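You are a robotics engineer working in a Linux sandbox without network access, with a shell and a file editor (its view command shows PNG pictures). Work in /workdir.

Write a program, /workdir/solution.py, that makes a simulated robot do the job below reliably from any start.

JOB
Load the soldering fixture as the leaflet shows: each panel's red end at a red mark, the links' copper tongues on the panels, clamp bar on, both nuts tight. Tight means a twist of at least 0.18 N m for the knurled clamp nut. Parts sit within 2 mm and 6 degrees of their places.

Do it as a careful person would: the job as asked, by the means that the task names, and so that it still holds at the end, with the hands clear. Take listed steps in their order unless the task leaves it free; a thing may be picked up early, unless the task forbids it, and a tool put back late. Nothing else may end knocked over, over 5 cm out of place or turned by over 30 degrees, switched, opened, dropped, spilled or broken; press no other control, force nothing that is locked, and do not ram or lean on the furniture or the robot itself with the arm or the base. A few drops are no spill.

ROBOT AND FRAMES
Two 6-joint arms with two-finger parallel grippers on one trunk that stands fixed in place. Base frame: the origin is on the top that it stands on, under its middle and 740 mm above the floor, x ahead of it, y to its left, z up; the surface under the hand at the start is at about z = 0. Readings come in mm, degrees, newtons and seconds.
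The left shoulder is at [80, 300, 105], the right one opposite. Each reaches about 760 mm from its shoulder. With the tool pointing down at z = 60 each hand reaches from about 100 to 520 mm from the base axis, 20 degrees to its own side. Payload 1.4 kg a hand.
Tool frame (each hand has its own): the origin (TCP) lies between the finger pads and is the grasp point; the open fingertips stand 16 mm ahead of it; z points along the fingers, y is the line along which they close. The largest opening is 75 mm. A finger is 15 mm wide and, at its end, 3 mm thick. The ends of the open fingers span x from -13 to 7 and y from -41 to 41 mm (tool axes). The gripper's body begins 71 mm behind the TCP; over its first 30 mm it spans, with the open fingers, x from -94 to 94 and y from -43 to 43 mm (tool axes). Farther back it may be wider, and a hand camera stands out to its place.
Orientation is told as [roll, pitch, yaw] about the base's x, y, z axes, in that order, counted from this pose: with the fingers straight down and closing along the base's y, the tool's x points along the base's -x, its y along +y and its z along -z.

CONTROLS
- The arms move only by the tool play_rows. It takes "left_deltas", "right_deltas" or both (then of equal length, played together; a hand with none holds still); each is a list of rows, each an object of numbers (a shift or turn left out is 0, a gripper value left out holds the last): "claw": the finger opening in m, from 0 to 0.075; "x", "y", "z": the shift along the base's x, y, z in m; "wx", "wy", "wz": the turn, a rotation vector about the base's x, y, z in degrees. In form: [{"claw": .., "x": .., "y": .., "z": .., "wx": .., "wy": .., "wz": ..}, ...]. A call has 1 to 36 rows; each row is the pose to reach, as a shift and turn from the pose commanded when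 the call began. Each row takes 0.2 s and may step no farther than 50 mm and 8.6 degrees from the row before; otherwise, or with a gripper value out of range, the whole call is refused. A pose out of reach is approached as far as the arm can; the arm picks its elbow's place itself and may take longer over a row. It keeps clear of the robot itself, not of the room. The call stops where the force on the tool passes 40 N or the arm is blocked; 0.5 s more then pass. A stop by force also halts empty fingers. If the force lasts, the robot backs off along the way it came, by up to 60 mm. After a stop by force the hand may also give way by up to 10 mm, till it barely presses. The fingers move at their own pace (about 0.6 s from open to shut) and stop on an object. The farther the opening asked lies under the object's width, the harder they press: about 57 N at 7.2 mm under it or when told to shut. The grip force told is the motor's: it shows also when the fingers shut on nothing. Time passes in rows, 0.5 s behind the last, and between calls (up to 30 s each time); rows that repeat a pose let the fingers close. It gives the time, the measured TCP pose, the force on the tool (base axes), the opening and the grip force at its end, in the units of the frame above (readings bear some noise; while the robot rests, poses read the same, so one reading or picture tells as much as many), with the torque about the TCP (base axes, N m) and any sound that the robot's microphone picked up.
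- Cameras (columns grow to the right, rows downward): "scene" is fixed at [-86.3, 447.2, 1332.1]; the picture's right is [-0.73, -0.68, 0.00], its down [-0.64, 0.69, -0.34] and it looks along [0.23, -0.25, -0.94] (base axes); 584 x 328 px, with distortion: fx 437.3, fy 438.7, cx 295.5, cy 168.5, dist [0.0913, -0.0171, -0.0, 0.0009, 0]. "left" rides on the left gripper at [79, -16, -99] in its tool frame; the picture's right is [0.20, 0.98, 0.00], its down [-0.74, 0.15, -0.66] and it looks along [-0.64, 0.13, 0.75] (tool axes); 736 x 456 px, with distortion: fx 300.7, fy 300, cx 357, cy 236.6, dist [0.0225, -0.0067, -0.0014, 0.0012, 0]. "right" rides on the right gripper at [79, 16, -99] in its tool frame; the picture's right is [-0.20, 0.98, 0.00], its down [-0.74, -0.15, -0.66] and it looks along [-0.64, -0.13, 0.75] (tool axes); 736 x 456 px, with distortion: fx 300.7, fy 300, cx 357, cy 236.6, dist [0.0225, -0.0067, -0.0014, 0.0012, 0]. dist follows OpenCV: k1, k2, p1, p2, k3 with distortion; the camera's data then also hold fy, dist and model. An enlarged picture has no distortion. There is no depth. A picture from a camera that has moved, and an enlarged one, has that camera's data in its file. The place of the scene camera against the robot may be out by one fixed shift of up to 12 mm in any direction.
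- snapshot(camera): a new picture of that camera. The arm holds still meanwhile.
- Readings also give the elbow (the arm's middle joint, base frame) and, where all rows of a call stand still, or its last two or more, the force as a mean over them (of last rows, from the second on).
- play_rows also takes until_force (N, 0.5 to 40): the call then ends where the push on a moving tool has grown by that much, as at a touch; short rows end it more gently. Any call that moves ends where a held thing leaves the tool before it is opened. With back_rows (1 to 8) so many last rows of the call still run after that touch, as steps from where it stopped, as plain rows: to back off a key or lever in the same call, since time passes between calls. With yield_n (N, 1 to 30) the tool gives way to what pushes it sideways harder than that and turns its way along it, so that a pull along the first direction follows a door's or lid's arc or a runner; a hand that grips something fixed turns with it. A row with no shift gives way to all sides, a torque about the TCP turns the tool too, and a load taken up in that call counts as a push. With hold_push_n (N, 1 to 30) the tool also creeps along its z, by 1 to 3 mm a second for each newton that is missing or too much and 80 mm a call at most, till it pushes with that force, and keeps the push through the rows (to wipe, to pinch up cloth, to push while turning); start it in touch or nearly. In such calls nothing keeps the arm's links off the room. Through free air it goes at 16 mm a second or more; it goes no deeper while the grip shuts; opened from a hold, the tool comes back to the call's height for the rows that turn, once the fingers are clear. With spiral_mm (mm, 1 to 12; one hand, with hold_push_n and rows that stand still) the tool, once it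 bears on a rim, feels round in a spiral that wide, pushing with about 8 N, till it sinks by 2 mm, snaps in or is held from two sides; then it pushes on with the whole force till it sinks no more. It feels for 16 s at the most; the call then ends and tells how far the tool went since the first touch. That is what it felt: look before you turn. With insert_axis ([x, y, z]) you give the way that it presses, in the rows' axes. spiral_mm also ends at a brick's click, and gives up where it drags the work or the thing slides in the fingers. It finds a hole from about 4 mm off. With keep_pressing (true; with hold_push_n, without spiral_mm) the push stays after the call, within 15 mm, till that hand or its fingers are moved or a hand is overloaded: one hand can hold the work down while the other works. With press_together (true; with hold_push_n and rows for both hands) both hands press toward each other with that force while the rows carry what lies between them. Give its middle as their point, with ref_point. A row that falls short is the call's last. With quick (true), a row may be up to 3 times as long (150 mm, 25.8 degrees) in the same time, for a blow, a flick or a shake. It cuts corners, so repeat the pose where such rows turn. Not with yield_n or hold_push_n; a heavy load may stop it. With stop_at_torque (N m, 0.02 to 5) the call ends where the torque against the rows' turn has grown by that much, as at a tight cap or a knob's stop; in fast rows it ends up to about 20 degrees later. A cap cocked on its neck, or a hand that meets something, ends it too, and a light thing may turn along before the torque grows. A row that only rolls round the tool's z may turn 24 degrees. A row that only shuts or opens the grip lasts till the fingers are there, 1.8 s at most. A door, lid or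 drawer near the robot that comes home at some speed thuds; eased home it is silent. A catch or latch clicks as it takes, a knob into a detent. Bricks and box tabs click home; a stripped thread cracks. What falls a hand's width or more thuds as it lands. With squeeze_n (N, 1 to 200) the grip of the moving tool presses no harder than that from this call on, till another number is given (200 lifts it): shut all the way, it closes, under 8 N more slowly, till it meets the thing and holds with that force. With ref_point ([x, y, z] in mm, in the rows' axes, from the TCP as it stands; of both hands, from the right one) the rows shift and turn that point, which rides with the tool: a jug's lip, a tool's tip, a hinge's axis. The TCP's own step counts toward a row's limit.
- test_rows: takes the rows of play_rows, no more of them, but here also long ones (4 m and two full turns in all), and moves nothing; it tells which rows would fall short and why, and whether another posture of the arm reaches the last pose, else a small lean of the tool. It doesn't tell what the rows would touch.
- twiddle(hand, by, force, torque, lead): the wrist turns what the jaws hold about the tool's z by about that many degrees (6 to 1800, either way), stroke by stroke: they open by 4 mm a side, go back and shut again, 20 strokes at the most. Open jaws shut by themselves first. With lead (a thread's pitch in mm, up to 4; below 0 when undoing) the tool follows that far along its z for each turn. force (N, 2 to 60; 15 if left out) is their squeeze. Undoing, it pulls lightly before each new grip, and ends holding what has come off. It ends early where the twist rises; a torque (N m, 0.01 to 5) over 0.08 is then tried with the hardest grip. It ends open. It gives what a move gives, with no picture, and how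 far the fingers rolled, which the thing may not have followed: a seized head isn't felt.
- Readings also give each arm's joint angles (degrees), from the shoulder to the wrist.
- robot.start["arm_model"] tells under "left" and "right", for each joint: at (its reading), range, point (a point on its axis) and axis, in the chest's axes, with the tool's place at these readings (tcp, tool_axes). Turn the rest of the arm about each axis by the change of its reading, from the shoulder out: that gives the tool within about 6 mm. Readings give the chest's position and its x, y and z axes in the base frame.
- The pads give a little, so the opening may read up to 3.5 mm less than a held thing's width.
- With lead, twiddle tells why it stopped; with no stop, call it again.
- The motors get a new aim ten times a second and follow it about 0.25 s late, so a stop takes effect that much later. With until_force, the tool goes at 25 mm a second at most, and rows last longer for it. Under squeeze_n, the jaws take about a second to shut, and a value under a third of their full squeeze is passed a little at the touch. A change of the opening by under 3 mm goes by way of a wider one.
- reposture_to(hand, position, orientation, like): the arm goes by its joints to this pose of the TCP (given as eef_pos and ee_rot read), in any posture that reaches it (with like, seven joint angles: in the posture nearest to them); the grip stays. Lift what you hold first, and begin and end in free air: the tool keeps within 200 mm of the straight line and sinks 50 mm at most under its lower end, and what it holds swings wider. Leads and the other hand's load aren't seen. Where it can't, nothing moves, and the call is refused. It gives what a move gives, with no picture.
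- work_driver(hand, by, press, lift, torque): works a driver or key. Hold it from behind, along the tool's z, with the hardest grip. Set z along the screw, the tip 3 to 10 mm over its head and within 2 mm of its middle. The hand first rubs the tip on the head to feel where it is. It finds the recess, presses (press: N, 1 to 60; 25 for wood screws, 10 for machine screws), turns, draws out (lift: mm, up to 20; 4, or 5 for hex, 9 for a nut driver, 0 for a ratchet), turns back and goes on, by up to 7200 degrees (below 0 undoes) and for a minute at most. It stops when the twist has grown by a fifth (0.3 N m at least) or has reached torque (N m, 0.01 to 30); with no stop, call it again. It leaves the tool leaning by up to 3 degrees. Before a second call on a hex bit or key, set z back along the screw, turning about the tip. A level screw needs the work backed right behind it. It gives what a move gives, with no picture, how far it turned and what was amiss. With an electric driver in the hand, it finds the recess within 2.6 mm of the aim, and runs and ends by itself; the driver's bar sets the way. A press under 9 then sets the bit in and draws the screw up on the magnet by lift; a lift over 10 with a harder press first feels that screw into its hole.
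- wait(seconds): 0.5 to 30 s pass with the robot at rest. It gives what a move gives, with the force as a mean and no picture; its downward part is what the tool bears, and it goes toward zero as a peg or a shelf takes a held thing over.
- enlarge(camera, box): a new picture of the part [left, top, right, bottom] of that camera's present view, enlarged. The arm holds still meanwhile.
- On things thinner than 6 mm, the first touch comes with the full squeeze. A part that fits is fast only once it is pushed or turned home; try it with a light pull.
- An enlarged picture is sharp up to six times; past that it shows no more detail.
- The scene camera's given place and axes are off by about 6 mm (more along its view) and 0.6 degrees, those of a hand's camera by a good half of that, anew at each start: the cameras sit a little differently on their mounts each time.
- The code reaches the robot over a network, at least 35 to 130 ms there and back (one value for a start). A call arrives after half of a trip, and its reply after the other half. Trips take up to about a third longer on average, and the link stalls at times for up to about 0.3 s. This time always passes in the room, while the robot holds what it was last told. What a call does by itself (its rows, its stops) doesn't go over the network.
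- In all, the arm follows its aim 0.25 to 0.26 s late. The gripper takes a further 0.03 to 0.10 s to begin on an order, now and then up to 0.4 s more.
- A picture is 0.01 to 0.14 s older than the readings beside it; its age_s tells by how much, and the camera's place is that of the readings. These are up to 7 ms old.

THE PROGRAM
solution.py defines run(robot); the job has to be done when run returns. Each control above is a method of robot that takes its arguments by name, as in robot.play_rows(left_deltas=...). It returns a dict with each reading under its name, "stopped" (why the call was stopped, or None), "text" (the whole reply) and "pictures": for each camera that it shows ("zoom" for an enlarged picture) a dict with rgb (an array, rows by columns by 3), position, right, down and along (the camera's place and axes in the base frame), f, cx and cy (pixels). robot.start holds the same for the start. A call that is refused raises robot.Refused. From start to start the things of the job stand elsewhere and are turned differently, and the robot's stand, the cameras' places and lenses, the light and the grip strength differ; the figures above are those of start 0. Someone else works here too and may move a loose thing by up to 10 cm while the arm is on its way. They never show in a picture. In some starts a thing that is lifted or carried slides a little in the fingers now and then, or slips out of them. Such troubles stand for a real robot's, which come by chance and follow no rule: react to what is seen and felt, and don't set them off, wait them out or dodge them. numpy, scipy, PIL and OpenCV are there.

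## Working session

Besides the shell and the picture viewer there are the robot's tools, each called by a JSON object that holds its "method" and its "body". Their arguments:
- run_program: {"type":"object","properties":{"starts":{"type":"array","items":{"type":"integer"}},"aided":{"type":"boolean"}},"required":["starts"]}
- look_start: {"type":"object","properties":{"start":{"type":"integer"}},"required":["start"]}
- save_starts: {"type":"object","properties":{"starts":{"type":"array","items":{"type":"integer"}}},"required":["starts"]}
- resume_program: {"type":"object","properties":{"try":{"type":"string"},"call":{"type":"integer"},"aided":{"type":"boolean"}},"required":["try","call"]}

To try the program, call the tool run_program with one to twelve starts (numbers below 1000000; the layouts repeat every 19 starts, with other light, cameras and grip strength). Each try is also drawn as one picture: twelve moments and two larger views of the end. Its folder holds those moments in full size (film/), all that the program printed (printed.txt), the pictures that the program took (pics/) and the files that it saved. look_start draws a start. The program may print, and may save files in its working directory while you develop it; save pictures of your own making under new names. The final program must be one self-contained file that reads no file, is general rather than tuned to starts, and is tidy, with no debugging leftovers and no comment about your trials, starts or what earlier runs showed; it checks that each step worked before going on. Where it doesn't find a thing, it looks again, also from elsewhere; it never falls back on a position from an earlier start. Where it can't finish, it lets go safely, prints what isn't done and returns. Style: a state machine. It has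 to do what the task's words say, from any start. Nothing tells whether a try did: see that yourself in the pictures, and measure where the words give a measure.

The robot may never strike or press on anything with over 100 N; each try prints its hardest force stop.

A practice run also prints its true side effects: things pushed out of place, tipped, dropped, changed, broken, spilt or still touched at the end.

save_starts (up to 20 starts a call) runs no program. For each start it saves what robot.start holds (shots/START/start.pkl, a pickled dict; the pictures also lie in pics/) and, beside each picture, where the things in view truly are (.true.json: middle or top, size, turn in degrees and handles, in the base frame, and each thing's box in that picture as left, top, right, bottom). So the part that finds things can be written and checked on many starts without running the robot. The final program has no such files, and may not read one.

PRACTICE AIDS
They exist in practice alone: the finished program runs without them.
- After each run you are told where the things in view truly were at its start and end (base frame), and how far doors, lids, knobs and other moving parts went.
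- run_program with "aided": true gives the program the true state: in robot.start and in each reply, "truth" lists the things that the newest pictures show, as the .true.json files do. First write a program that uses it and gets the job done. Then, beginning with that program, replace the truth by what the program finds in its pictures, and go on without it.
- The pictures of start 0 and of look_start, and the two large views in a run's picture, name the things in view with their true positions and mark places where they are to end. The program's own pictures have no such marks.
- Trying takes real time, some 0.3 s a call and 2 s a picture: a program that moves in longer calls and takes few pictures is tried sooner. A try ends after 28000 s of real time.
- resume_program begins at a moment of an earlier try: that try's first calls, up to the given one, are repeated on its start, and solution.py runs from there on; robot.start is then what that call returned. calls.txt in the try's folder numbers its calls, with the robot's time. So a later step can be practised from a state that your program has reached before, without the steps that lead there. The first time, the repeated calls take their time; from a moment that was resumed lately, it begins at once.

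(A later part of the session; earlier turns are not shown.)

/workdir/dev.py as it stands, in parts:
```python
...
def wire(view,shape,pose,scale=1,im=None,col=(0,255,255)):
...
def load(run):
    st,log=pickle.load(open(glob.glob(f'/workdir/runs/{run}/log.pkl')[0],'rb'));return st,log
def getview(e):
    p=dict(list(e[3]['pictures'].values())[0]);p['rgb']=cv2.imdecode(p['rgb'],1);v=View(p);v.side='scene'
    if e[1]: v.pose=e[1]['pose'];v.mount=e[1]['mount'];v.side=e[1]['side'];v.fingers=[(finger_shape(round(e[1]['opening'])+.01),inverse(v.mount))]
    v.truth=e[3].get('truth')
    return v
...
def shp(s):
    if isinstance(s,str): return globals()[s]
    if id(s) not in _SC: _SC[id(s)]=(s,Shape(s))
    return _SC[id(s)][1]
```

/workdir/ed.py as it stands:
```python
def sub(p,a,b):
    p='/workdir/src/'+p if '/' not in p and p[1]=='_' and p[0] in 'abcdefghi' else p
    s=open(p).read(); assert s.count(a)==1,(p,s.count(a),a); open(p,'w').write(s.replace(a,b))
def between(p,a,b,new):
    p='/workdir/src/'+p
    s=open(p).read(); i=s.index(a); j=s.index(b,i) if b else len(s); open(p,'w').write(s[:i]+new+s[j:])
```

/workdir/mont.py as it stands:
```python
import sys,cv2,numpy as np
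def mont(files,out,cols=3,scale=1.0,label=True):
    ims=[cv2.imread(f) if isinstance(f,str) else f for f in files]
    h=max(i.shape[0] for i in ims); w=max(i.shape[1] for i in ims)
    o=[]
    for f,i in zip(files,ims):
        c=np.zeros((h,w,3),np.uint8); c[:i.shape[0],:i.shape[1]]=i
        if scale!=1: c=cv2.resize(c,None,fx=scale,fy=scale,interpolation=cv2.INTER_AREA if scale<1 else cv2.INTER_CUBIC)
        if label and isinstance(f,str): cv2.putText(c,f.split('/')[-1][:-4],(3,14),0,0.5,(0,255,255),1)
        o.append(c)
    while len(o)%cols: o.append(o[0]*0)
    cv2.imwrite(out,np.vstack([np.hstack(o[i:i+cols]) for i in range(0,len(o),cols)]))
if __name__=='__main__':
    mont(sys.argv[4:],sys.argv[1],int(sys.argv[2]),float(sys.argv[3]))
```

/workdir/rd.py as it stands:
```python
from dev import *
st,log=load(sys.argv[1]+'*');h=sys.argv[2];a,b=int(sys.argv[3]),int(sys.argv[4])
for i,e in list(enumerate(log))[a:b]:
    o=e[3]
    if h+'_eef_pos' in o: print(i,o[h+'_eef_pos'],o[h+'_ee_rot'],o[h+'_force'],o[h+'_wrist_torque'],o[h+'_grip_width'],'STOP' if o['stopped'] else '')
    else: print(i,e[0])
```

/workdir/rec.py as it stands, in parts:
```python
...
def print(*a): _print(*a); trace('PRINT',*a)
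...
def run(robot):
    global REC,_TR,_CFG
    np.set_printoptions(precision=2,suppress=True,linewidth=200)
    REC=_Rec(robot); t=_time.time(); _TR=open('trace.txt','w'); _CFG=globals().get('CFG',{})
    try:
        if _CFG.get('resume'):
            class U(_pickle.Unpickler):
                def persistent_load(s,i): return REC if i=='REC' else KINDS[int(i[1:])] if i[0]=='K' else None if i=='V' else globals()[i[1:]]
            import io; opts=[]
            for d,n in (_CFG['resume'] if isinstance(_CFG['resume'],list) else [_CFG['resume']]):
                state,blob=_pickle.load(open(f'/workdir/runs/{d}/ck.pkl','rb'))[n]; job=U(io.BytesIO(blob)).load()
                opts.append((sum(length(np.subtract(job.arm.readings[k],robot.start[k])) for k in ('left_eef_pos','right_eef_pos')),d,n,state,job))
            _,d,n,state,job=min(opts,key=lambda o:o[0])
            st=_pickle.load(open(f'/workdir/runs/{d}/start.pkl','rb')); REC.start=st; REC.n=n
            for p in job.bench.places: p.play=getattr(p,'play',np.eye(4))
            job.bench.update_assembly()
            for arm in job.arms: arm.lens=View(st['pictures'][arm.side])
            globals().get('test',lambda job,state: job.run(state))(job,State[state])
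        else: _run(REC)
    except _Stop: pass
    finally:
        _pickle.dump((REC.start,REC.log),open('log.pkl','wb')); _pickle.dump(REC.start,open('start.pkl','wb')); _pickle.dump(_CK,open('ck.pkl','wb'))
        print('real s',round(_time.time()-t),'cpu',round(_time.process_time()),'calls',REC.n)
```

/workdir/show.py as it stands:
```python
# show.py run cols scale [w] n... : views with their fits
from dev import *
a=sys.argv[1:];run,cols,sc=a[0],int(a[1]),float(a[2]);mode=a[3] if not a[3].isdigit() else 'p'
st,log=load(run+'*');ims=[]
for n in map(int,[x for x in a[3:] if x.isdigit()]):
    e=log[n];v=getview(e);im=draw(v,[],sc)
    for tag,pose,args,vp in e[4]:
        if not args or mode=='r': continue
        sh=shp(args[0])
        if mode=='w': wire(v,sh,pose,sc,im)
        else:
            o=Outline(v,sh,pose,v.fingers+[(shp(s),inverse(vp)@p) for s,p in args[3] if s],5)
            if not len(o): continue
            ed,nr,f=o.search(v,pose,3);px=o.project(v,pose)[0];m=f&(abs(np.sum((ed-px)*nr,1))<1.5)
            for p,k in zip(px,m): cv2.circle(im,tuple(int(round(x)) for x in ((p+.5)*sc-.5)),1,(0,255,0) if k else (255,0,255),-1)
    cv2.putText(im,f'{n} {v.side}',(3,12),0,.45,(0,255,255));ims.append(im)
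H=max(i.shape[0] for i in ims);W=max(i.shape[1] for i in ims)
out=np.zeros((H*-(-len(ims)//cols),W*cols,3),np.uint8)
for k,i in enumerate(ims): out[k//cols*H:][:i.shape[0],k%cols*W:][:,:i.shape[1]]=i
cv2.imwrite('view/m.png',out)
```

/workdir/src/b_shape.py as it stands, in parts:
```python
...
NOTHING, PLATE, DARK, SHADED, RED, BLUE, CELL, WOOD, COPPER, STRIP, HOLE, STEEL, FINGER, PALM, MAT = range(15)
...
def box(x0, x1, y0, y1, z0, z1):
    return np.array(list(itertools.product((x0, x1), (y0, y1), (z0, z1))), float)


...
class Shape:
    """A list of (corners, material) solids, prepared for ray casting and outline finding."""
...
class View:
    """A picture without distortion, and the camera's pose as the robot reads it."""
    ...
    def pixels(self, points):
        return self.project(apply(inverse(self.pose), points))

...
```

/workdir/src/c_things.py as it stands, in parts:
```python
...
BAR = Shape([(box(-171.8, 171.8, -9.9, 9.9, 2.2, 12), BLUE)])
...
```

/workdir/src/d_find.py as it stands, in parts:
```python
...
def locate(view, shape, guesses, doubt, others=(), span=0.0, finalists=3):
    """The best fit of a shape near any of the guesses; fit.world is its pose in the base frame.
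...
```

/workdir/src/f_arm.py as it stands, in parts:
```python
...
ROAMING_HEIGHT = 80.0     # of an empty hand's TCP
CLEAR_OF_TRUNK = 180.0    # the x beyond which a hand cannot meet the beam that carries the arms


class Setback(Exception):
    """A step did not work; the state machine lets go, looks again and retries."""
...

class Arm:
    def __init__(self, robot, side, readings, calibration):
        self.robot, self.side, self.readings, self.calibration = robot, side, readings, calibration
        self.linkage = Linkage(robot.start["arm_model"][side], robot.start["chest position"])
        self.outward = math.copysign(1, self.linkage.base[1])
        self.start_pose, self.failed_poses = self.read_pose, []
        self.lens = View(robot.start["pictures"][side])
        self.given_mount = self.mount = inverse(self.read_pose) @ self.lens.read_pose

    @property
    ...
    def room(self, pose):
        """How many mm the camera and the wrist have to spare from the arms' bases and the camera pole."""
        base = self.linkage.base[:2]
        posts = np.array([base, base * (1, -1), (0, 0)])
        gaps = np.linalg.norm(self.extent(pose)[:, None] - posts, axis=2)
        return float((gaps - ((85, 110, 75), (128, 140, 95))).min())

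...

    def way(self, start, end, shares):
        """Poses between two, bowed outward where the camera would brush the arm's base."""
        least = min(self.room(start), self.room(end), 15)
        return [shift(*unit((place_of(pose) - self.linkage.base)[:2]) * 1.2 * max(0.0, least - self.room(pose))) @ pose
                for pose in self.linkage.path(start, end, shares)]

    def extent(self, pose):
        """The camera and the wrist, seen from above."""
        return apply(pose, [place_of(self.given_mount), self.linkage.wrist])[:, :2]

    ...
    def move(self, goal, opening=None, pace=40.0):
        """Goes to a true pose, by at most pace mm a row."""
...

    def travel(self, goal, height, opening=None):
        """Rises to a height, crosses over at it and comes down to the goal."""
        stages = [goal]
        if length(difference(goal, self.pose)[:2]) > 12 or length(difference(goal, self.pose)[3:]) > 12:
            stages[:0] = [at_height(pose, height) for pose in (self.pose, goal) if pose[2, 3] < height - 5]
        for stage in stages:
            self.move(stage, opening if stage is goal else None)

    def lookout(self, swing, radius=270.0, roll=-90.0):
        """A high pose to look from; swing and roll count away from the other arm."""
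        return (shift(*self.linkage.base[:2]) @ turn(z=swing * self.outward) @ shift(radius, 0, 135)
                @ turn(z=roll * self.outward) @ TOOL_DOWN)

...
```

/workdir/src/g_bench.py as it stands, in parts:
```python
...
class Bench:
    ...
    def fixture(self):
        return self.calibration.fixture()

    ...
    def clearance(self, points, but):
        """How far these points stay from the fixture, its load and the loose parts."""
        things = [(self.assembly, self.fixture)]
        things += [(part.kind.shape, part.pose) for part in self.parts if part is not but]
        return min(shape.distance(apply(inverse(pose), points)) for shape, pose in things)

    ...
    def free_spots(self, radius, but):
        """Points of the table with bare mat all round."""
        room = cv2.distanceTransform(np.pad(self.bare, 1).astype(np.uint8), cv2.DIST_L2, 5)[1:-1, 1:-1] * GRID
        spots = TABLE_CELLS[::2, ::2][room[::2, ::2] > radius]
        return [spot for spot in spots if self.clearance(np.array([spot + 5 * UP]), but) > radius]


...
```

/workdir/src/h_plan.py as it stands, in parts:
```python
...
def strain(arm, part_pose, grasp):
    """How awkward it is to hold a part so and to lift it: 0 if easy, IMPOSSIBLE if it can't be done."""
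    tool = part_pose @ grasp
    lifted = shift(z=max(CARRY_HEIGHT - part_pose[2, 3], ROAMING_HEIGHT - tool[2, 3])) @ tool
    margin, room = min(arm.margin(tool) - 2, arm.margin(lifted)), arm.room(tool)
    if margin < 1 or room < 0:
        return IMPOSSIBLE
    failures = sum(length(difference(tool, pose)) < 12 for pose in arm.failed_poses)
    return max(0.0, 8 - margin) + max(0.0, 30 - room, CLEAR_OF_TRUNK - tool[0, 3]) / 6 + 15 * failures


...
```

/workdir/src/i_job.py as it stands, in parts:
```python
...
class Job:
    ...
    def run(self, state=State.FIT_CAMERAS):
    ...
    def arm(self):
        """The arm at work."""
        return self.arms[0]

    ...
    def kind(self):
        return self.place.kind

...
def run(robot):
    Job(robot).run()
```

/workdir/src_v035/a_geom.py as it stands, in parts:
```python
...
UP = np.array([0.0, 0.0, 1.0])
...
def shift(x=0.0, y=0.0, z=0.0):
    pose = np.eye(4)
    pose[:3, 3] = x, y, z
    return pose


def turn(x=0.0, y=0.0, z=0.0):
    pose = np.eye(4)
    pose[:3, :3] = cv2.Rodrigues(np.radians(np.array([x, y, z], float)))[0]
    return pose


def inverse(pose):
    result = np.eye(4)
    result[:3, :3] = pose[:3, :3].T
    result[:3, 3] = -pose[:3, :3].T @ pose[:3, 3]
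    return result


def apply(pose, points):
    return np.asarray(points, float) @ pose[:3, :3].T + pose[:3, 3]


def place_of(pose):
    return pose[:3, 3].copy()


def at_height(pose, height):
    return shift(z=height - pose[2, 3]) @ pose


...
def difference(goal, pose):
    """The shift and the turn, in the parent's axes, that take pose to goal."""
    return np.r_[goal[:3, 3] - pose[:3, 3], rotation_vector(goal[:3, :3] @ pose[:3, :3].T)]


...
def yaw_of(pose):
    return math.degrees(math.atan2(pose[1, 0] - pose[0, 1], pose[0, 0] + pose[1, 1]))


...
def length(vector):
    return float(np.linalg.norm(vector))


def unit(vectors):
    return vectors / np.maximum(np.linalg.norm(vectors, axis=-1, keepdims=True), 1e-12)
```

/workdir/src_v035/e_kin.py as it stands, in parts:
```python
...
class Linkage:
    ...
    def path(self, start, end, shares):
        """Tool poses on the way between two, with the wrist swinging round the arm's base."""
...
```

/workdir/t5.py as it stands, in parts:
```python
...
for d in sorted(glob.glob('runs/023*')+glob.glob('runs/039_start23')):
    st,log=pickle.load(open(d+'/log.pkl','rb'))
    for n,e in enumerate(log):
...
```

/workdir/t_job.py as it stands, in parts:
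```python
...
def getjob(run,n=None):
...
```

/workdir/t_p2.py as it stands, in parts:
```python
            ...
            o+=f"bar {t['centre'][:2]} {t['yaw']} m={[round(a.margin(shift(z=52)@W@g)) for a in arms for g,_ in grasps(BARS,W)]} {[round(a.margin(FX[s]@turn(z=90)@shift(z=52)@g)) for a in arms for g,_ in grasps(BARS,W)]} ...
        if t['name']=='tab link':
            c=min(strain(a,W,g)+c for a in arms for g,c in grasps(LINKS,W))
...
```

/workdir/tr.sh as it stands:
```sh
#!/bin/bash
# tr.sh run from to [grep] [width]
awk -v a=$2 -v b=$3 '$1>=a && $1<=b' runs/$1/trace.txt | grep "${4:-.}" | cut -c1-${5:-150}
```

```bash
cd /workdir && ./tr.sh 044_start28 270 330 "plan\|pregrasp\|at grasp\|closed\|seen nut\|set down" 170; ./tr.sh 044_start28 576 635 "bar end\|seat\|push\|plan\|set down" 170; python3 show.py 044_start28 2 0.75 288 592 594 591
```

```text
283 plan link between panels 1 and 2 right (440.0 -380.0 0.0 y60.0 t0.0)->(303.3 -2.9 12.0 y90.0 t0.0) lean0 True c2
287   seen nut v286 (377.3 -415.3 -1.2 y-1.3 t2.8) sh1.00 n40 m40
289 pregrasp v288 (439.0 -378.0 0.1 y60.6 t0.9) sh0.99 n109 m107 d[ 0.5 0.5 -1. -0.4 0. -0. ]
292 at grasp [ -8. 0.6 -14. -0.3 2.7 -0.3] [-8.4 -2.6 18.8]
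293 closed 32.10 [ -8.1 0.6 -13.9 -0.3 2.7 -0.3] [-6.8 -3.8 19.2] 39.00
297   seen nut v296 (375.6 -416.0 1.1 y0.4 t1.5) sh1.00 n50 m50
312 plan link between panels 1 and 2 right (437.4 -379.0 1.6 y60.3 t1.5)->(303.3 -2.9 12.0 y90.0 t0.0) lean0 True c8
315   seen nut v314 (376.7 -416.3 -1.1 y-0.5 t3.9) sh1.00 n52 m52
317 pregrasp v316 (438.9 -380.2 0.5 y60.2 t0.5) sh0.99 n101 m99 d[ 0.1 0.1 -0.7 -0.3 0.1 -0.3]
318 at grasp [-0.5 -0.3 -0.6 -0.2 -0.1 -0.1] [-1.4 -0.5 0.5]
319 closed 11.60 [ 1.2 0. 2.1 -0.2 -0.2 -0. ] [-0.9 -0.6 0.5] 31.70
576 plan clamp bar right (366.7 -189.6 -1.4 y89.8 t0.2)->(263.1 -89.7 23.0 y89.9 t0.0) lean0 True c1
587 bar end v586 (264.5 -85.8 50.0 y89.2 t0.2) sh0.75 n46 m15 d[ 6. -0.1 -0.2 -0. 0.2 -0. ] [0.6 0.2 0.6 0.5 0.3 0.1]
587 seat [ 4.8 -2.8 27.5 -0.2 0.1 -0.6] 7.24 [ 0.3 1.5 -1.3]
590 bar end v589 (260.6 -89.6 44.3 y89.8 t0.2) sh0.76 n47 m17 d[-0.4 -0. -0.1 -0. 0.1 -0. ] [0.7 0.2 0.6 0.5 0.3 0.1]
590 seat [ 0.9 1.1 21.8 -0. 0.2 -0. ] 1.49 [ 1.2 1.1 -2.1]
593 bar end v592 (261.6 -87.5 45.5 y90.1 t0.7) sh0.27 n16 m-79 d[ 1.8 -0.7 0.7 0.1 -0.7 -0.3] [1. 0.3 0.8 0.5 0.4 0.1]
595 bar end v594 (261.6 -87.4 45.4 y90.1 t0.8) sh0.29 n17 m-76 d[ 1.9 -0.8 0.8 0.1 -0.7 -0.2] [0.9 0.3 0.8 0.5 0.4 0.1]
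602 set down [ 0.9 -0.2 -2. 0.1 0.1 -0. ] [-0.7 0. 0.7]
604 plan clamp bar right (440.0 -340.0 0.0 y89.9 t0.0)->(263.1 -89.7 23.0 y89.9 t0.0) lean14 True c8
617 bar end v616 (264.4 -86.1 52.4 y90.4 t1.0) sh0.88 n37 m27 d[ 5. -0.1 0.1 0. -0.1 -0. ] [0.7 0.2 0.7 0.5 0.4 0.1]
617 seat [ 3. -1.1 29.9 0.2 1. 0.3] 4.15 [ 1.2 0.4 -2.1]
620 bar end v619 (260.6 -89.5 43.9 y90.2 t0.6) sh0.76 n29 m11 d[ 0.2 -0.1 -0. 0.1 -0. -0. ] [0.7 0.3 0.8 0.5 0.4 0.1]
620 seat [ 0.1 1.8 21.2 -0.3 0.4 0.3] 2.76 [ 1.2 1.3 -1.2]
623 bar end v622 (261.9 -89.9 43.9 y89.8 t0.5) sh0.88 n37 m27 d[ 0. -0.1 0. 0. -0. -0. ] [0.7 0.2 0.7 0.5 0.4 0.1]
623 seat [-0.3 0.4 21.2 -0.2 -0.2 -0. ] 0.63 [ 0.2 0.9 -2.2]
626 bar end v625 (262.7 -89.5 36.5 y89.7 t0.6) sh0.91 n40 m32 d[-0. -0.1 -0. 0. 0.1 -0.1] [0.7 0.2 0.8 0.5 0.4 0.1]
626 push [ 0. -0.2 13.8 -0.1 -0.5 -0.1] 10.50 [ 0.4 0. -2. ]
629 bar end v628 (262.7 -89.5 33.7 y89.7 t0.3) sh0.91 n41 m33 d[ 0.1 -0.1 -0.1 0. 0.1 -0.1] [0.7 0.2 0.8 0.5 0.4 0.1]
629 push [ 0. -0.2 11. 0.1 -0.3 -0.1] 8.50 [-1.2 -2.2 -1.6]
632 bar end v631 (263.3 -89.4 23.3 y89.8 t0.2) sh0.92 n48 m39 d[-0.1 -0.1 -0.1 0. 0.2 -0.1] [0.7 0.2 0.8 0.5 0.4 0.1]
632 push [ 0.2 -0.6 0.6 0.3 0.1 -0.1] -1.50 [ 0.4 0.2 -0.3]
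635 plan nut beside panel 1 right (374.8 -416.8 -1.9 y-0.8 t0.9)->(263.2 68.3 35.0 y164.9 t0.0) lean0 True c7
```

View /workdir/view/m.png

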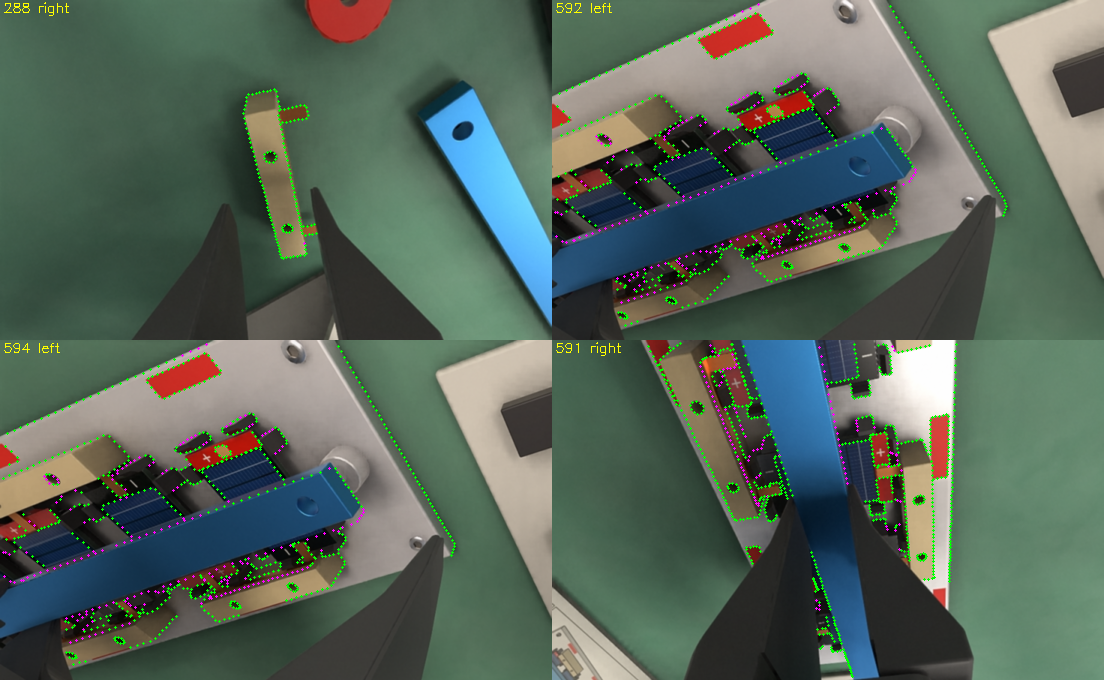

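```bash
cd /workdir && python3 rd.py 044_start28 right 285 294; python3 - <<'P'
from dev import *
st,log=load('044_start28')
for i in range(286,294):
    e=log[i]; k=e[2]
    if 'right_deltas' in k: print(i,len(k['right_deltas']),{a:round(b*(1000 if a in 'xyz' else 1),1) for a,b in k['right_deltas'][-1].items()}, k['right_deltas'][0].get('claw'))
    print(i,[ (t['centre'],t['yaw']) for t in e[3].get('truth',[]) if 'link' in t['name'] and t['centre'][0]>400])
for n in (586,589,592,594,616,619,622):
    e=log[n];v=getview(e)
    for tag,pose,args,vp in e[4]:
        if tag=='bar end':
            v.pose=vp
            for mul in (1,2,4):
                d=np.array(args[2])*mul; d[0]=10
                f=locate(v,BAR,args[1],d,[(shp(s),p) for s,p in args[3]],span=20)
                print(n,mul,difference(inverse(args[1][0])@f.world,np.eye(4)),f.share,f.count,f.merit)
    print([ (t['centre'],t['yaw'],t['tilt']) for t in e[3].get('truth',[]) if 'bar' in t['name']])
P
```

```text
285 [438.7, -386.8, 84.7] [-2.3, -1.2, 60.3] [-1.6, -1.0, -0.3] [0.09, 0.0, -0.05] 74.9 
286 snapshot
287 [442.7, -381.3, 48.8] [-1.0, -0.5, 62.0] [-5.7, -1.3, -0.4] [0.29, -0.13, -0.03] 32.3 
288 enlarge
289 [446.5, -381.7, 45.9] [-3.6, -1.4, 62.1] [-0.3, -2.4, 12.6] [0.93, -0.75, 0.23] 32.1 
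290 [447.2, -381.9, 43.3] [-4.2, -1.7, 62.2] [-8.3, -2.3, 13.6] [1.12, -1.2, 0.42] 32.1 
291 [447.8, -380.6, 42.2] [-3.7, -1.9, 62.1] [-8.4, -2.6, 18.8] [1.47, -1.47, 0.45] 32.1 
292 [447.9, -380.6, 42.1] [-3.7, -1.9, 62.1] [-6.8, -3.8, 19.2] [1.46, -1.36, 0.35] 32.1 
293 [439.1, -379.1, 15.4] [-0.6, 1.7, 61.6] [-1.8, 0.7, 10.5] [0.02, -0.25, 0.1] 42.0 
286 [([435.0, -375.0, 11.0], -120.0)]
287 1 {'x': 1.8, 'y': 5.9, 'z': -38.1, 'wx': -0.1, 'wy': 1.5, 'wz': 1.4, 'claw': 0.0} 0.028
287 [([435.0, -375.0, 11.0], -120.0)]
288 [([435.0, -375.0, 11.0], -120.0)]
289 2 {'x': -2.9, 'y': 1.2, 'z': -21.2, 'wx': -0.3, 'wy': -0.3, 'wz': -0.3} None
289 [([435.0, -375.0, 11.0], -120.0)]
290 2 {'x': -6.7, 'y': 1.6, 'z': -18.3, 'wx': 0.1, 'wy': 2.4, 'wz': -0.4} None
290 [([435.0, -375.0, 11.0], -120.0)]
291 2 {'x': -7.4, 'y': 1.8, 'z': -15.7, 'wx': 0.1, 'wy': 3.1, 'wz': -0.5} None
291 [([435.0, -375.0, 11.0], -120.0)]
292 1 {'x': 0.0, 'y': 0.0, 'z': 0.0, 'wx': 0.0, 'wy': 0.0, 'wz': 0.0, 'claw': 0.0} 0.0
292 [([435.0, -375.0, 11.0], -120.0)]
293 1 {'x': 0.0, 'y': 0.0, 'z': 0.0, 'wx': 0.0, 'wy': 0.0, 'wz': 0.0, 'claw': 0.0} 0.0421
293 [([435.0, -375.0, 11.0], -120.0)]
586 1 [ 5.98 -0.07 -0.18 -0.03  0.16 -0.02] 0.7540983606557377 46 15.438097427880177
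586 2 [ 5.56 -0.16 -0.41 -0.07  0.31 -0.07] 0.7580645161290323 47 16.424925336863904
586 4 [ 5.24 -0.18 -0.46 -0.07  0.46 -0.13] 0.7580645161290323 47 16.589241310943518
[([265.0, -86.0, 56.0], 89.0, 0)]
589 1 [-0.35 -0.03 -0.13 -0.03  0.09 -0.01] 0.7580645161290323 47 16.929768455952505
589 2 [-0.57 -0.08 -0.25 -0.05  0.16 -0.03] 0.7580645161290323 47 16.92241180608289
589 4 [-0.74 -0.1  -0.33 -0.05  0.23 -0.05] 0.7580645161290323 47 16.959231724960738
[([261.0, -89.0, 51.0], 90.0, 0)]
592 1 [ 1.81 -0.74  0.75  0.1  -0.69 -0.25] 0.2711864406779661 16 -79.07421683849331
592 2 [-0.38 -0.04 -0.15 -0.03  0.13 -0.03] 0.7258064516129032 45 10.95947682794132
592 4 [-3.98 -1.71  2.21  0.09 -0.29  0.09] 0.6440677966101694 38 -5.82485252758295
[([261.0, -89.0, 51.0], 90.0, 0)]
594 1 [ 1.92 -0.75  0.79  0.11 -0.71 -0.25] 0.288135593220339 17 -76.31177940282589
594 2 [-0.44 -0.07 -0.2  -0.03  0.17 -0.03] 0.7457627118644068 44 13.934685327272911
594 4 [-3.4  -1.64  2.49  0.12 -0.44  0.13] 0.6666666666666666 38 -1.8739858329178527
[([261.0, -89.0, 51.0], 90.0, 0)]
616 1 [ 4.99 -0.1   0.06  0.05 -0.06 -0.02] 0.8809523809523809 37 26.634200602338506
616 2 [ 5.16 -0.11  0.17  0.06 -0.13 -0.04] 0.8809523809523809 37 26.665896309208847
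616 4 [ 5.26 -0.12  0.3   0.06 -0.15 -0.05] 0.8837209302325582 38 27.69641748027822
[([263.0, -87.0, 59.0], 90.0, 1)]
619 1 [ 0.15 -0.13 -0.01  0.05 -0.   -0.04] 0.7631578947368421 29 10.821712697539844
619 2 [-4.56 -0.16  0.09  0.03 -0.11 -0.06] 0.7777777777777778 28 11.699961929359013
619 4 [-4.28 -0.19  0.2  -0.11 -0.24 -0.08] 0.7837837837837838 29 12.762311479248472
[([260.0, -90.0, 50.0], 90.0, 1)]
622 1 [ 0.04 -0.12  0.    0.05 -0.   -0.04] 0.8809523809523809 37 26.82691301945742
622 2 [ 0.18 -0.12  0.09  0.04 -0.06 -0.06] 0.8809523809523809 37 26.93274576109205
622 4 [ 0.29 -0.12  0.19 -0.   -0.09 -0.07] 0.9047619047619048 38 29.97243492822152
[([262.0, -91.0, 50.0], 90.0, 1)]
```

```bash
cd /workdir && python3 - <<'P'
import json,glob
for s in range(19):
    seen={}
    for f in glob.glob(f'shots/{s}/**/*.true.json',recursive=True):
        d=json.load(open(f))
        for t in (d if isinstance(d,list) else d.get('things',d.get('truth'))):
            if not any(k in t['name'] for k in ('solar','link','nut','bar','tray','rest')): seen[t['name']]=t
    print(s,[(n,t['centre'],t['size'],t['yaw'],t.get('tilt'),t.get('foot_top_z')) for n,t in seen.items()])
P
python3 - <<'P'
import cv2,glob
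f=sorted(glob.glob('/workdir/runs/044_start28/film/*'))
print(f)
im=cv2.imread(f[4]);print(im.shape)
P
```

```text
0 [('leaflet', [596.0, 60.0, 133.0], [420.0, 193.0, 265.0], -90.0, 0, [0.0, 265.0])]
1 [('leaflet', [569.0, -253.0, 133.0], [420.0, 193.0, 265.0], -95.0, 0, [0.0, 265.0])]
2 [('leaflet', [559.0, -170.0, 133.0], [420.0, 193.0, 265.0], -82.0, 0, [0.0, 265.0])]
3 [('leaflet', [581.0, -210.0, 133.0], [420.0, 193.0, 265.0], -94.0, 0, [0.0, 265.0])]
4 [('leaflet', [586.0, -20.0, 133.0], [420.0, 193.0, 265.0], -91.0, 0, [0.0, 265.0])]
5 [('leaflet', [578.0, -43.0, 133.0], [420.0, 193.0, 265.0], -94.0, 0, [0.0, 265.0])]
6 [('leaflet', [559.0, 92.0, 133.0], [420.0, 193.0, 265.0], -85.0, 0, [0.0, 265.0])]
7 []
8 [('leaflet', [555.0, -147.0, 133.0], [420.0, 193.0, 265.0], -79.0, 0, [0.0, 265.0])]
9 [('leaflet', [540.0, -123.0, 133.0], [420.0, 193.0, 265.0], -93.0, 0, [0.0, 265.0])]
10 [('leaflet', [586.0, -199.0, 133.0], [420.0, 193.0, 265.0], -87.0, 0, [0.0, 265.0])]
11 [('leaflet', [559.0, -131.0, 133.0], [420.0, 193.0, 265.0], -92.0, 0, [0.0, 265.0])]
12 [('leaflet', [591.0, -58.0, 133.0], [420.0, 193.0, 265.0], -90.0, 0, [0.0, 265.0])]
13 [('leaflet', [589.0, 29.0, 133.0], [420.0, 193.0, 265.0], -92.0, 0, [0.0, 265.0])]
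14 []
15 [('leaflet', [576.0, -100.0, 133.0], [420.0, 193.0, 265.0], -86.0, 0, [0.0, 265.0])]
16 [('leaflet', [596.0, -190.0, 133.0], [420.0, 193.0, 265.0], -90.0, 0, [0.0, 265.0])]
17 [('leaflet', [569.0, -205.0, 133.0], [420.0, 193.0, 265.0], -96.0, 0, [0.0, 265.0])]
18 [('leaflet', [589.0, -10.0, 133.0], [420.0, 193.0, 265.0], -92.0, 0, [0.0, 265.0])]
['/workdir/runs/044_start28/film/00_0s.png', '/workdir/runs/044_start28/film/01_45s.png', '/workdir/runs/044_start28/film/02_84s.png', '/workdir/runs/044_start28/film/03_123s.png', '/workdir/runs/044_start28/film/04_176s.png', '/workdir/runs/044_start28/film/05_245s.png', '/workdir/runs/044_start28/film/06_303s.png', '/workdir/runs/044_start28/film/07_418s.png', '/workdir/runs/044_start28/film/08_572s.png', '/workdir/runs/044_start28/film/09_710s.png', '/workdir/runs/044_start28/film/10_829s.png', '/workdir/runs/044_start28/film/11_955s.png']
(400, 640, 3)
```

View /workdir/runs/044_start28/film.png

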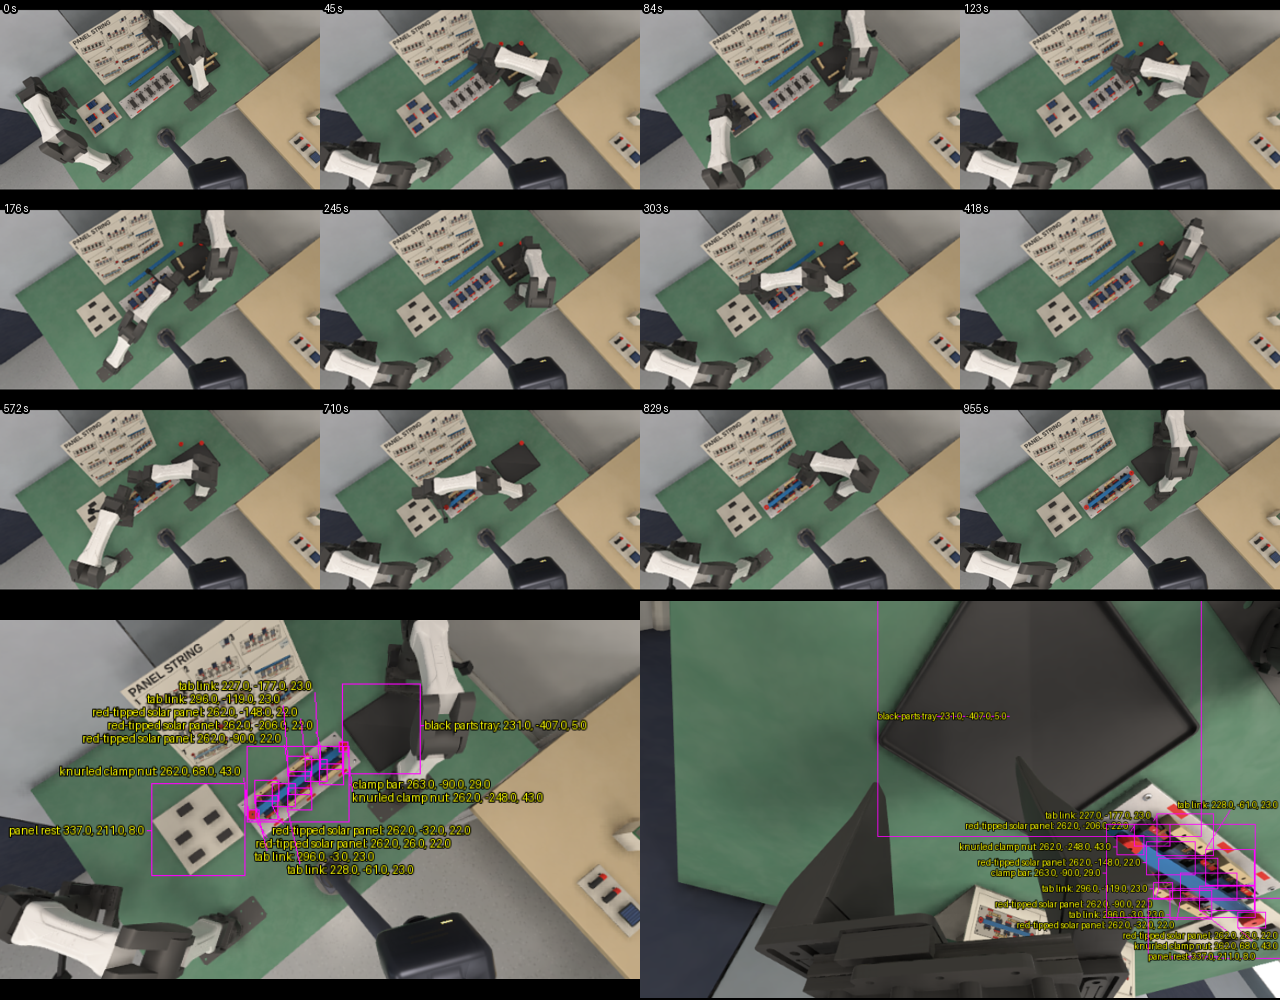

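```bash
cd /workdir && cat > mv.py <<'P'
# mv.py run... : things that moved while no hand was at them, drops and slips
import sys,glob,pickle,numpy as np
from scipy.optimize import linear_sum_assignment as lsa
for d in sorted(sum((glob.glob(f'runs/{r}*') for r in sys.argv[1:]),[])):
    st,log=pickle.load(open(d+'/log.pkl','rb'))
    if 'truth' not in st: continue
    known={}; print('==',d); hands=[]
    for i,o in enumerate([st]+[e[3] for e in log]):
        if 'left_eef_pos' in o: hands.append((i,np.array([o['left_eef_pos'],o['right_eef_pos']])))
        if not o.get('pictures'): continue
        for name in {t['name'] for t in o['truth']}:
            T=[t for t in o['truth'] if t['name']==name]; K=known.setdefault(name,[])
            full={'red-tipped solar panel':5,'tab link':4,'knurled clamp nut':2}.get(name,1)
            C=np.full((len(T),full),40.)
            for a,t in enumerate(T):
                for b,(k,_) in enumerate(K): C[a,b]=np.linalg.norm(np.subtract(t['centre'],k['centre']))**.5*10
            for a,b in zip(*lsa(C)):
                t=T[a]
                if b>=len(K): K.append((t,i)); continue
                k,j=K[b]; K[b]=(t,i); dist=np.linalg.norm(np.subtract(t['centre'],k['centre']))
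                if dist>3 or abs(t['tilt']-k['tilt'])>15:
                    near=min([np.linalg.norm(h-k['centre'],axis=1).min() for n,h in hands if n>=j-3])
                    if near>32 or t['tilt']>40 or full==1 and 'bar' not in name: print(f'  {j}-{i}',name,k['centre'],k['yaw'],'->',t['centre'],t['yaw'],'tilt',t['tilt'],'d %.0f hand %.0f'%(dist,near))
P
python3 mv.py 044; grep -h SOUND runs/044*/trace.txt | cut -c1-160 | head
```

```text
== runs/044_start27
== runs/044_start28
  181-186 tab link [177.0, -347.0, 15.0] -94.0 -> [176.0, -349.0, 19.0] -94.0 tilt 2 d 5 hand 164
  181-186 tab link [169.0, -452.0, 15.0] -94.0 -> [167.0, -455.0, 23.0] -94.0 tilt 2 d 9 hand 64
  181-186 tab link [283.0, -337.0, 15.0] -9.0 -> [282.0, -340.0, 17.0] -9.0 tilt 2 d 4 hand 195
  181-186 black parts tray [230.0, -404.0, 5.0] -94.0 -> [229.0, -407.0, 11.0] -94.0 tilt 2 d 7 hand 115
  181-186 knurled clamp nut [303.0, -510.0, 12.0] -5.0 -> [302.0, -512.0, 21.0] -5.0 tilt 8 d 9 hand 113
  186-234 tab link [176.0, -349.0, 19.0] -94.0 -> [176.0, -351.0, 15.0] -94.0 tilt 0 d 4 hand 68
  186-234 tab link [167.0, -455.0, 23.0] -94.0 -> [168.0, -456.0, 15.0] -94.0 tilt 0 d 8 hand 60
  186-234 black parts tray [229.0, -407.0, 11.0] -94.0 -> [229.0, -408.0, 5.0] -94.0 tilt 0 d 6 hand 104
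  186-234 knurled clamp nut [302.0, -512.0, 21.0] -5.0 -> [303.0, -513.0, 12.0] -5.0 tilt 6 d 9 hand 111
  263-287 leaflet [540.0, -123.0, 133.0] -93.0 -> [543.0, -118.0, 133.0] -92.0 tilt 0 d 6 hand 280
  287-289 leaflet [543.0, -118.0, 133.0] -92.0 -> [546.0, -103.0, 133.0] -92.0 tilt 0 d 15 hand 285
  289-297 leaflet [546.0, -103.0, 133.0] -92.0 -> [560.0, -87.0, 133.0] -90.0 tilt 0 d 21 hand 304
== runs/044_start29
== runs/044_start30
  453-457 leaflet [559.0, -131.0, 133.0] -92.0 -> [564.0, -135.0, 133.0] -91.0 tilt 0 d 6 hand 297
  459-466 leaflet [564.0, -135.0, 133.0] -91.0 -> [553.0, 65.0, 133.0] -100.0 tilt 0 d 200 hand 295
  425-466 knurled clamp nut [319.0, -412.0, 9.0] -129.0 -> [264.0, -32.0, 64.0] 45.0 tilt 1 d 388 hand 131
```

```bash
cd /workdir && python3 rd.py 044_start30 right 451 467 | cut -c1-120; python3 - <<'P'
from dev import *
ims=[]
for s in (9,11,8,2):
    st=pickle.load(open(f'shots/{s}/start.pkl','rb'))
    v=View(st['pictures']['scene'])
    T=None
    for f in glob.glob(f'shots/{s}/**/*.true.json',recursive=True):
        d=json.load(open(f))
        for t in (d if isinstance(d,list) else d.get('things',d.get('truth'))):
            if t['name']=='leaflet': T=t
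    P=shift(*T['centre'][:2])@turn(z=T['yaw']+90)
    sh=Shape([(np.array([(-96.5,y,0) for y in (-210,210)]+[(96.5,y,z) for y in (-210,210) for z in (0,265)]),PLATE)])
    im=wire(v,sh,inverse(v.pose)@P,2)
    c=v.pixels(np.array(T['centre']))*2
    x0=int(np.clip(c[0]-250,0,1168-500));y0=int(np.clip(c[1]-170,0,656-340))
    ims.append(im[y0:y0+340,x0:x0+500])
cv2.imwrite('view/leaf.png',np.vstack([np.hstack(ims[:2]),np.hstack(ims[2:])]))
P
```

```text
451 [263.2, -188.3, 59.2] [-2.0, 0.1, -90.5] [0.8, 0.0, -1.5] [0.0, -0.05, 0.05] 29.6 
452 enlarge
453 [263.5, -189.0, 59.6] [-2.1, 0.1, -90.7] [0.2, 0.3, -1.0] [-0.02, -0.03, 0.02] 29.6 
454 [263.6, -188.6, 78.9] [-2.0, 0.2, -90.6] [-1.4, -0.1, -1.4] [-0.05, -0.06, -0.02] 29.6 
455 [447.6, -402.0, 83.7] [0.2, 0.5, -1.0] [-8.9, 1.8, -2.6] [-0.01, -0.03, -0.02] 75.0 
456 snapshot
457 [451.9, -409.4, 36.6] [-0.1, -0.2, -1.4] [2.6, 0.1, 2.0] [0.02, 0.07, -0.04] 43.0 
458 enlarge
459 [449.3, -408.9, 34.1] [0.1, 0.3, -1.3] [0.2, 0.2, -0.6] [0.01, 0.0, 0.01] 43.0 
460 [448.8, -408.4, 22.1] [0.0, 0.2, -1.3] [0.9, 0.3, 1.7] [0.02, 0.03, 0.01] 43.0 
461 [449.4, -407.3, 20.0] [0.0, 0.3, -1.2] [-5.3, 0.2, 0.3] [0.03, 0.01, 0.05] 43.0 
462 [449.9, -407.8, 18.7] [0.1, 0.0, -1.4] [1.6, -0.8, 2.3] [0.07, 0.03, 0.01] 26.4 
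463 [448.0, -407.5, 64.3] [0.3, 1.1, -1.5] [-1.6, 0.6, -2.0] [-0.02, -0.05, -0.03] 26.4 
464 [263.4, -36.0, 78.5] [1.1, 0.4, 59.7] [1.3, 0.2, -0.4] [0.04, 0.02, 0.05] 26.4 
465 enlarge
466 [261.9, -36.2, 69.0] [1.1, -0.1, 59.7] [0.5, 1.6, 0.3] [0.01, 0.0, 0.01] 26.4 
```

View /workdir/view/leaf.png

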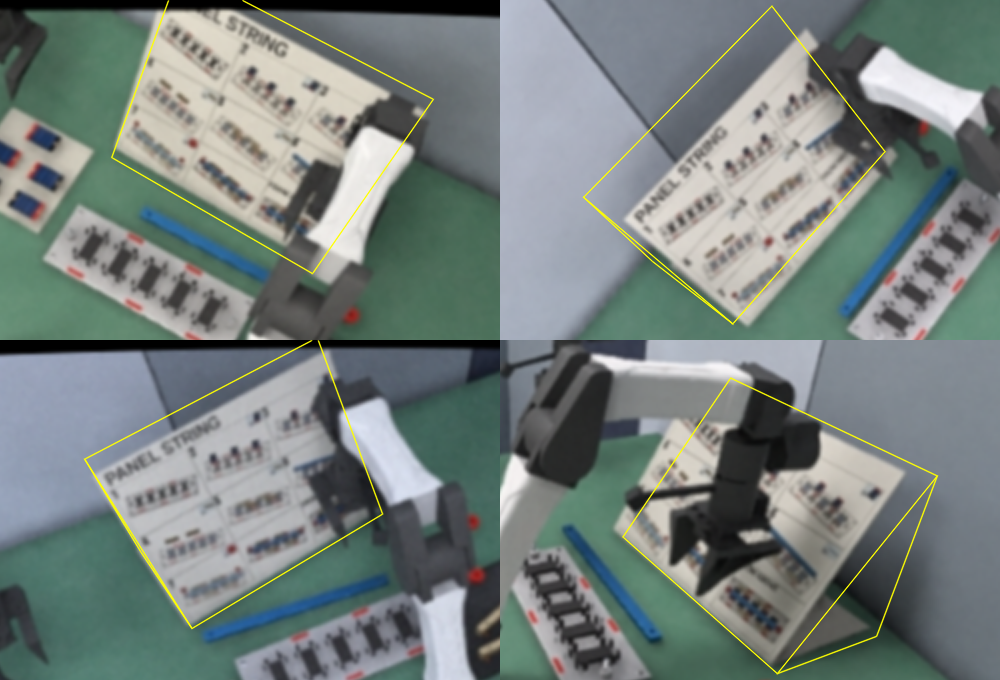

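```bash
cd /workdir && python3 - <<'P'
from ed import *
f='src/f_arm.py'
sub(f,'''CLEAR_OF_TRUNK = 180.0    # the x beyond which a hand cannot meet the beam that carries the arms
''','''CLEAR_OF_TRUNK = 180.0    # the x beyond which a hand cannot meet the beam that carries the arms
LEAFLET_FOOT = 410.0      # the x beyond which the leaflet's board may stand
LEAFLET_SLOPE = 0.53      # at which that board leans back
''')
sub(f,'''class Arm:
''','''def overhang(pose):
    """How far the gripper's body reaches into the space where the leaflet may stand."""
    corners = apply(pose, box(-94, 94, -43, 43, -71, -101))
    return max(0.0, (corners[:, 0] - LEAFLET_SLOPE * corners[:, 2]).max() - LEAFLET_FOOT)


class Arm:
''')
between(f,'''    def way(self, start, end, shares):''','''    def extent(self, pose):''','''    def way(self, start, end, shares):
        """Poses between two, bowed away from the arm's base and from the leaflet."""
        least, most = min(self.room(start), self.room(end), 15), max(overhang(start), overhang(end))
        poses = [shift(*unit((place_of(pose) - self.linkage.base)[:2]) * 1.2 * max(0.0, least - self.room(pose))) @ pose
                 for pose in self.linkage.path(start, end, shares)]
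        return [shift(x=min(0.0, most - overhang(pose))) @ pose for pose in poses]

''')
between(f,'''    def travel(self, goal, height, opening=None):''','''    def lookout(self''','''    def travel(self, goal, height, opening=None):
        """Rises to a height, crosses over at it on this side of the leaflet and comes down to the goal."""
        if length(difference(goal, self.pose)[:2]) > 12 or length(difference(goal, self.pose)[3:]) > 12:
            first, last = (at_height(pose, max(pose[2, 3], height)) for pose in (self.pose, goal))
            stages = [self.pose, first, shift(x=-overhang(first)) @ first, shift(x=-overhang(last)) @ last, last]
            for before, stage in zip(stages, stages[1:]):
                if min(length(difference(stage, before)), length(difference(stage, goal))) > 5:
                    self.move(stage)
        self.move(goal, opening)

''')
f='src/h_plan.py'
sub(f,'''    return max(0.0, 8 - margin) + max(0.0, 30 - room, CLEAR_OF_TRUNK - tool[0, 3]) / 6 + 15 * failures
''','''    cramp = max(0.0, 30 - room, CLEAR_OF_TRUNK - tool[0, 3])
    return max(0.0, 8 - margin) + cramp / 6 + overhang(tool) / 3 + 15 * failures
''')
f='src/g_bench.py'
sub(f,'''        return [spot for spot in spots if self.clearance(np.array([spot + 5 * UP]), but) > radius]''',
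'''        return [spot for spot in spots
                if spot[0] < LEAFLET_FOOT and self.clearance(np.array([spot + 5 * UP]), but) > radius]''')
P
cat ed.py; grep -n "def way" -A10 src/f_arm.py; grep -n "def travel" -A14 src/f_arm.py; python3 - <<'P'
from t_job import *
import pickle
print(sorted((k,v[0]) for k,v in pickle.load(open('runs/044_start29/ck.pkl','rb')).items())[-8:])
print(sorted((k,v[0]) for k,v in pickle.load(open('runs/039_start25/ck.pkl','rb')).items())[-14:])
job=getjob('039_start25',584)
print(job.bench.fixture[:2,3],[(p.kind.name,p.pose[:3,3],yaw_of(p.pose)) for p in job.bench.parts],[(p.name,p.filled,p.setbacks) for p in job.bench.places][8:])
print(job.arm.linkage.base)
P
```

```text
def sub(p,a,b):
    p='/workdir/src/'+p if '/' not in p and p[1]=='_' and p[0] in 'abcdefghi' else p
    s=open(p).read(); assert s.count(a)==1,(p,s.count(a),a); open(p,'w').write(s.replace(a,b))
def between(p,a,b,new):
    p='/workdir/src/'+p
    s=open(p).read(); i=s.index(a); j=s.index(b,i) if b else len(s); open(p,'w').write(s[:i]+new+s[j:])
96:    def way(self, start, end, shares):
97-        """Poses between two, bowed outward where the camera would brush the arm's base."""
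98-        least = min(self.room(start), self.room(end), 15)
99-        return [shift(*unit((place_of(pose) - self.linkage.base)[:2]) * 1.2 * max(0.0, least - self.room(pose))) @ pose
100-                for pose in self.linkage.path(start, end, shares)]
101-
102-    def extent(self, pose):
103-        """The camera and the wrist, seen from above."""
104-        return apply(pose, [place_of(self.given_mount), self.linkage.wrist])[:, :2]
105-
106-    def call(self, control, **arguments):
190:    def travel(self, goal, height, opening=None):
191-        """Rises to a height, crosses over at it and comes down to the goal."""
192-        stages = [goal]
193-        if length(difference(goal, self.pose)[:2]) > 12 or length(difference(goal, self.pose)[3:]) > 12:
194-            stages[:0] = [at_height(pose, height) for pose in (self.pose, goal) if pose[2, 3] < height - 5]
195-        for stage in stages:
196-            self.move(stage, opening if stage is goal else None)
197-
198-    def lookout(self, swing, radius=270.0, roll=-90.0):
199-        """A high pose to look from; swing and roll count away from the other arm."""
200-        return (shift(*self.linkage.base[:2]) @ turn(z=swing * self.outward) @ shift(radius, 0, 135)
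201-                @ turn(z=roll * self.outward) @ TOOL_DOWN)
202-
203-    def park(self):
204-        if length(difference(self.lookout(45), self.pose)) > 25:
[(545, 'SEAT'), (552, 'TIGHTEN'), (656, 'CHOOSE'), (660, 'CHOOSE'), (668, 'CHOOSE'), (671, 'CHOOSE'), (674, 'CHOOSE'), (678, 'CHOOSE')]
[(547, 'SEAT'), (567, 'INSPECT'), (570, 'CHOOSE'), (584, 'CHOOSE'), (599, 'CHOOSE'), (613, 'CHOOSE'), (627, 'CHOOSE'), (640, 'CHOOSE'), (655, 'CHOOSE'), (668, 'CHOOSE'), (685, 'CHOOSE'), (699, 'CHOOSE'), (713, 'CHOOSE'), (726, 'CHOOSE')]
[261.98 207.18] [('link', array([ 176.63, -116.57,    7.22]), -91.27033509063727), ('nut', array([ 283.61, -135.23,    5.73]), 1.5302745001240163), ('nut', array([ 308.21, -118.04,    3.81]), -0.1213889704847542), ('nut', array([ 380.05, -146.23,   -0.07]), -0.28233390482970966), ('clamp bar', array([332.05, 235.89,   3.12]), 89.7738505563813)] [('link between panels 4 and 5', True, 0), ('clamp bar', False, 1), ('nut beside panel 1', False, 0), ('nut beside panel 5', False, 0)]
[ 60.1 299.9 104.9]Traceback (most recent call last):
  File "<stdin>", line 17, in <module>
  File "/workdir/ed.py", line 6, in between
    s=open(p).read(); i=s.index(a); j=s.index(b,i) if b else len(s); open(p,'w').write(s[:i]+new+s[j:])
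      ~~~~^^^
FileNotFoundError: [Errno 2] No such file or directory: '/workdir/src/src/f_arm.py'
```

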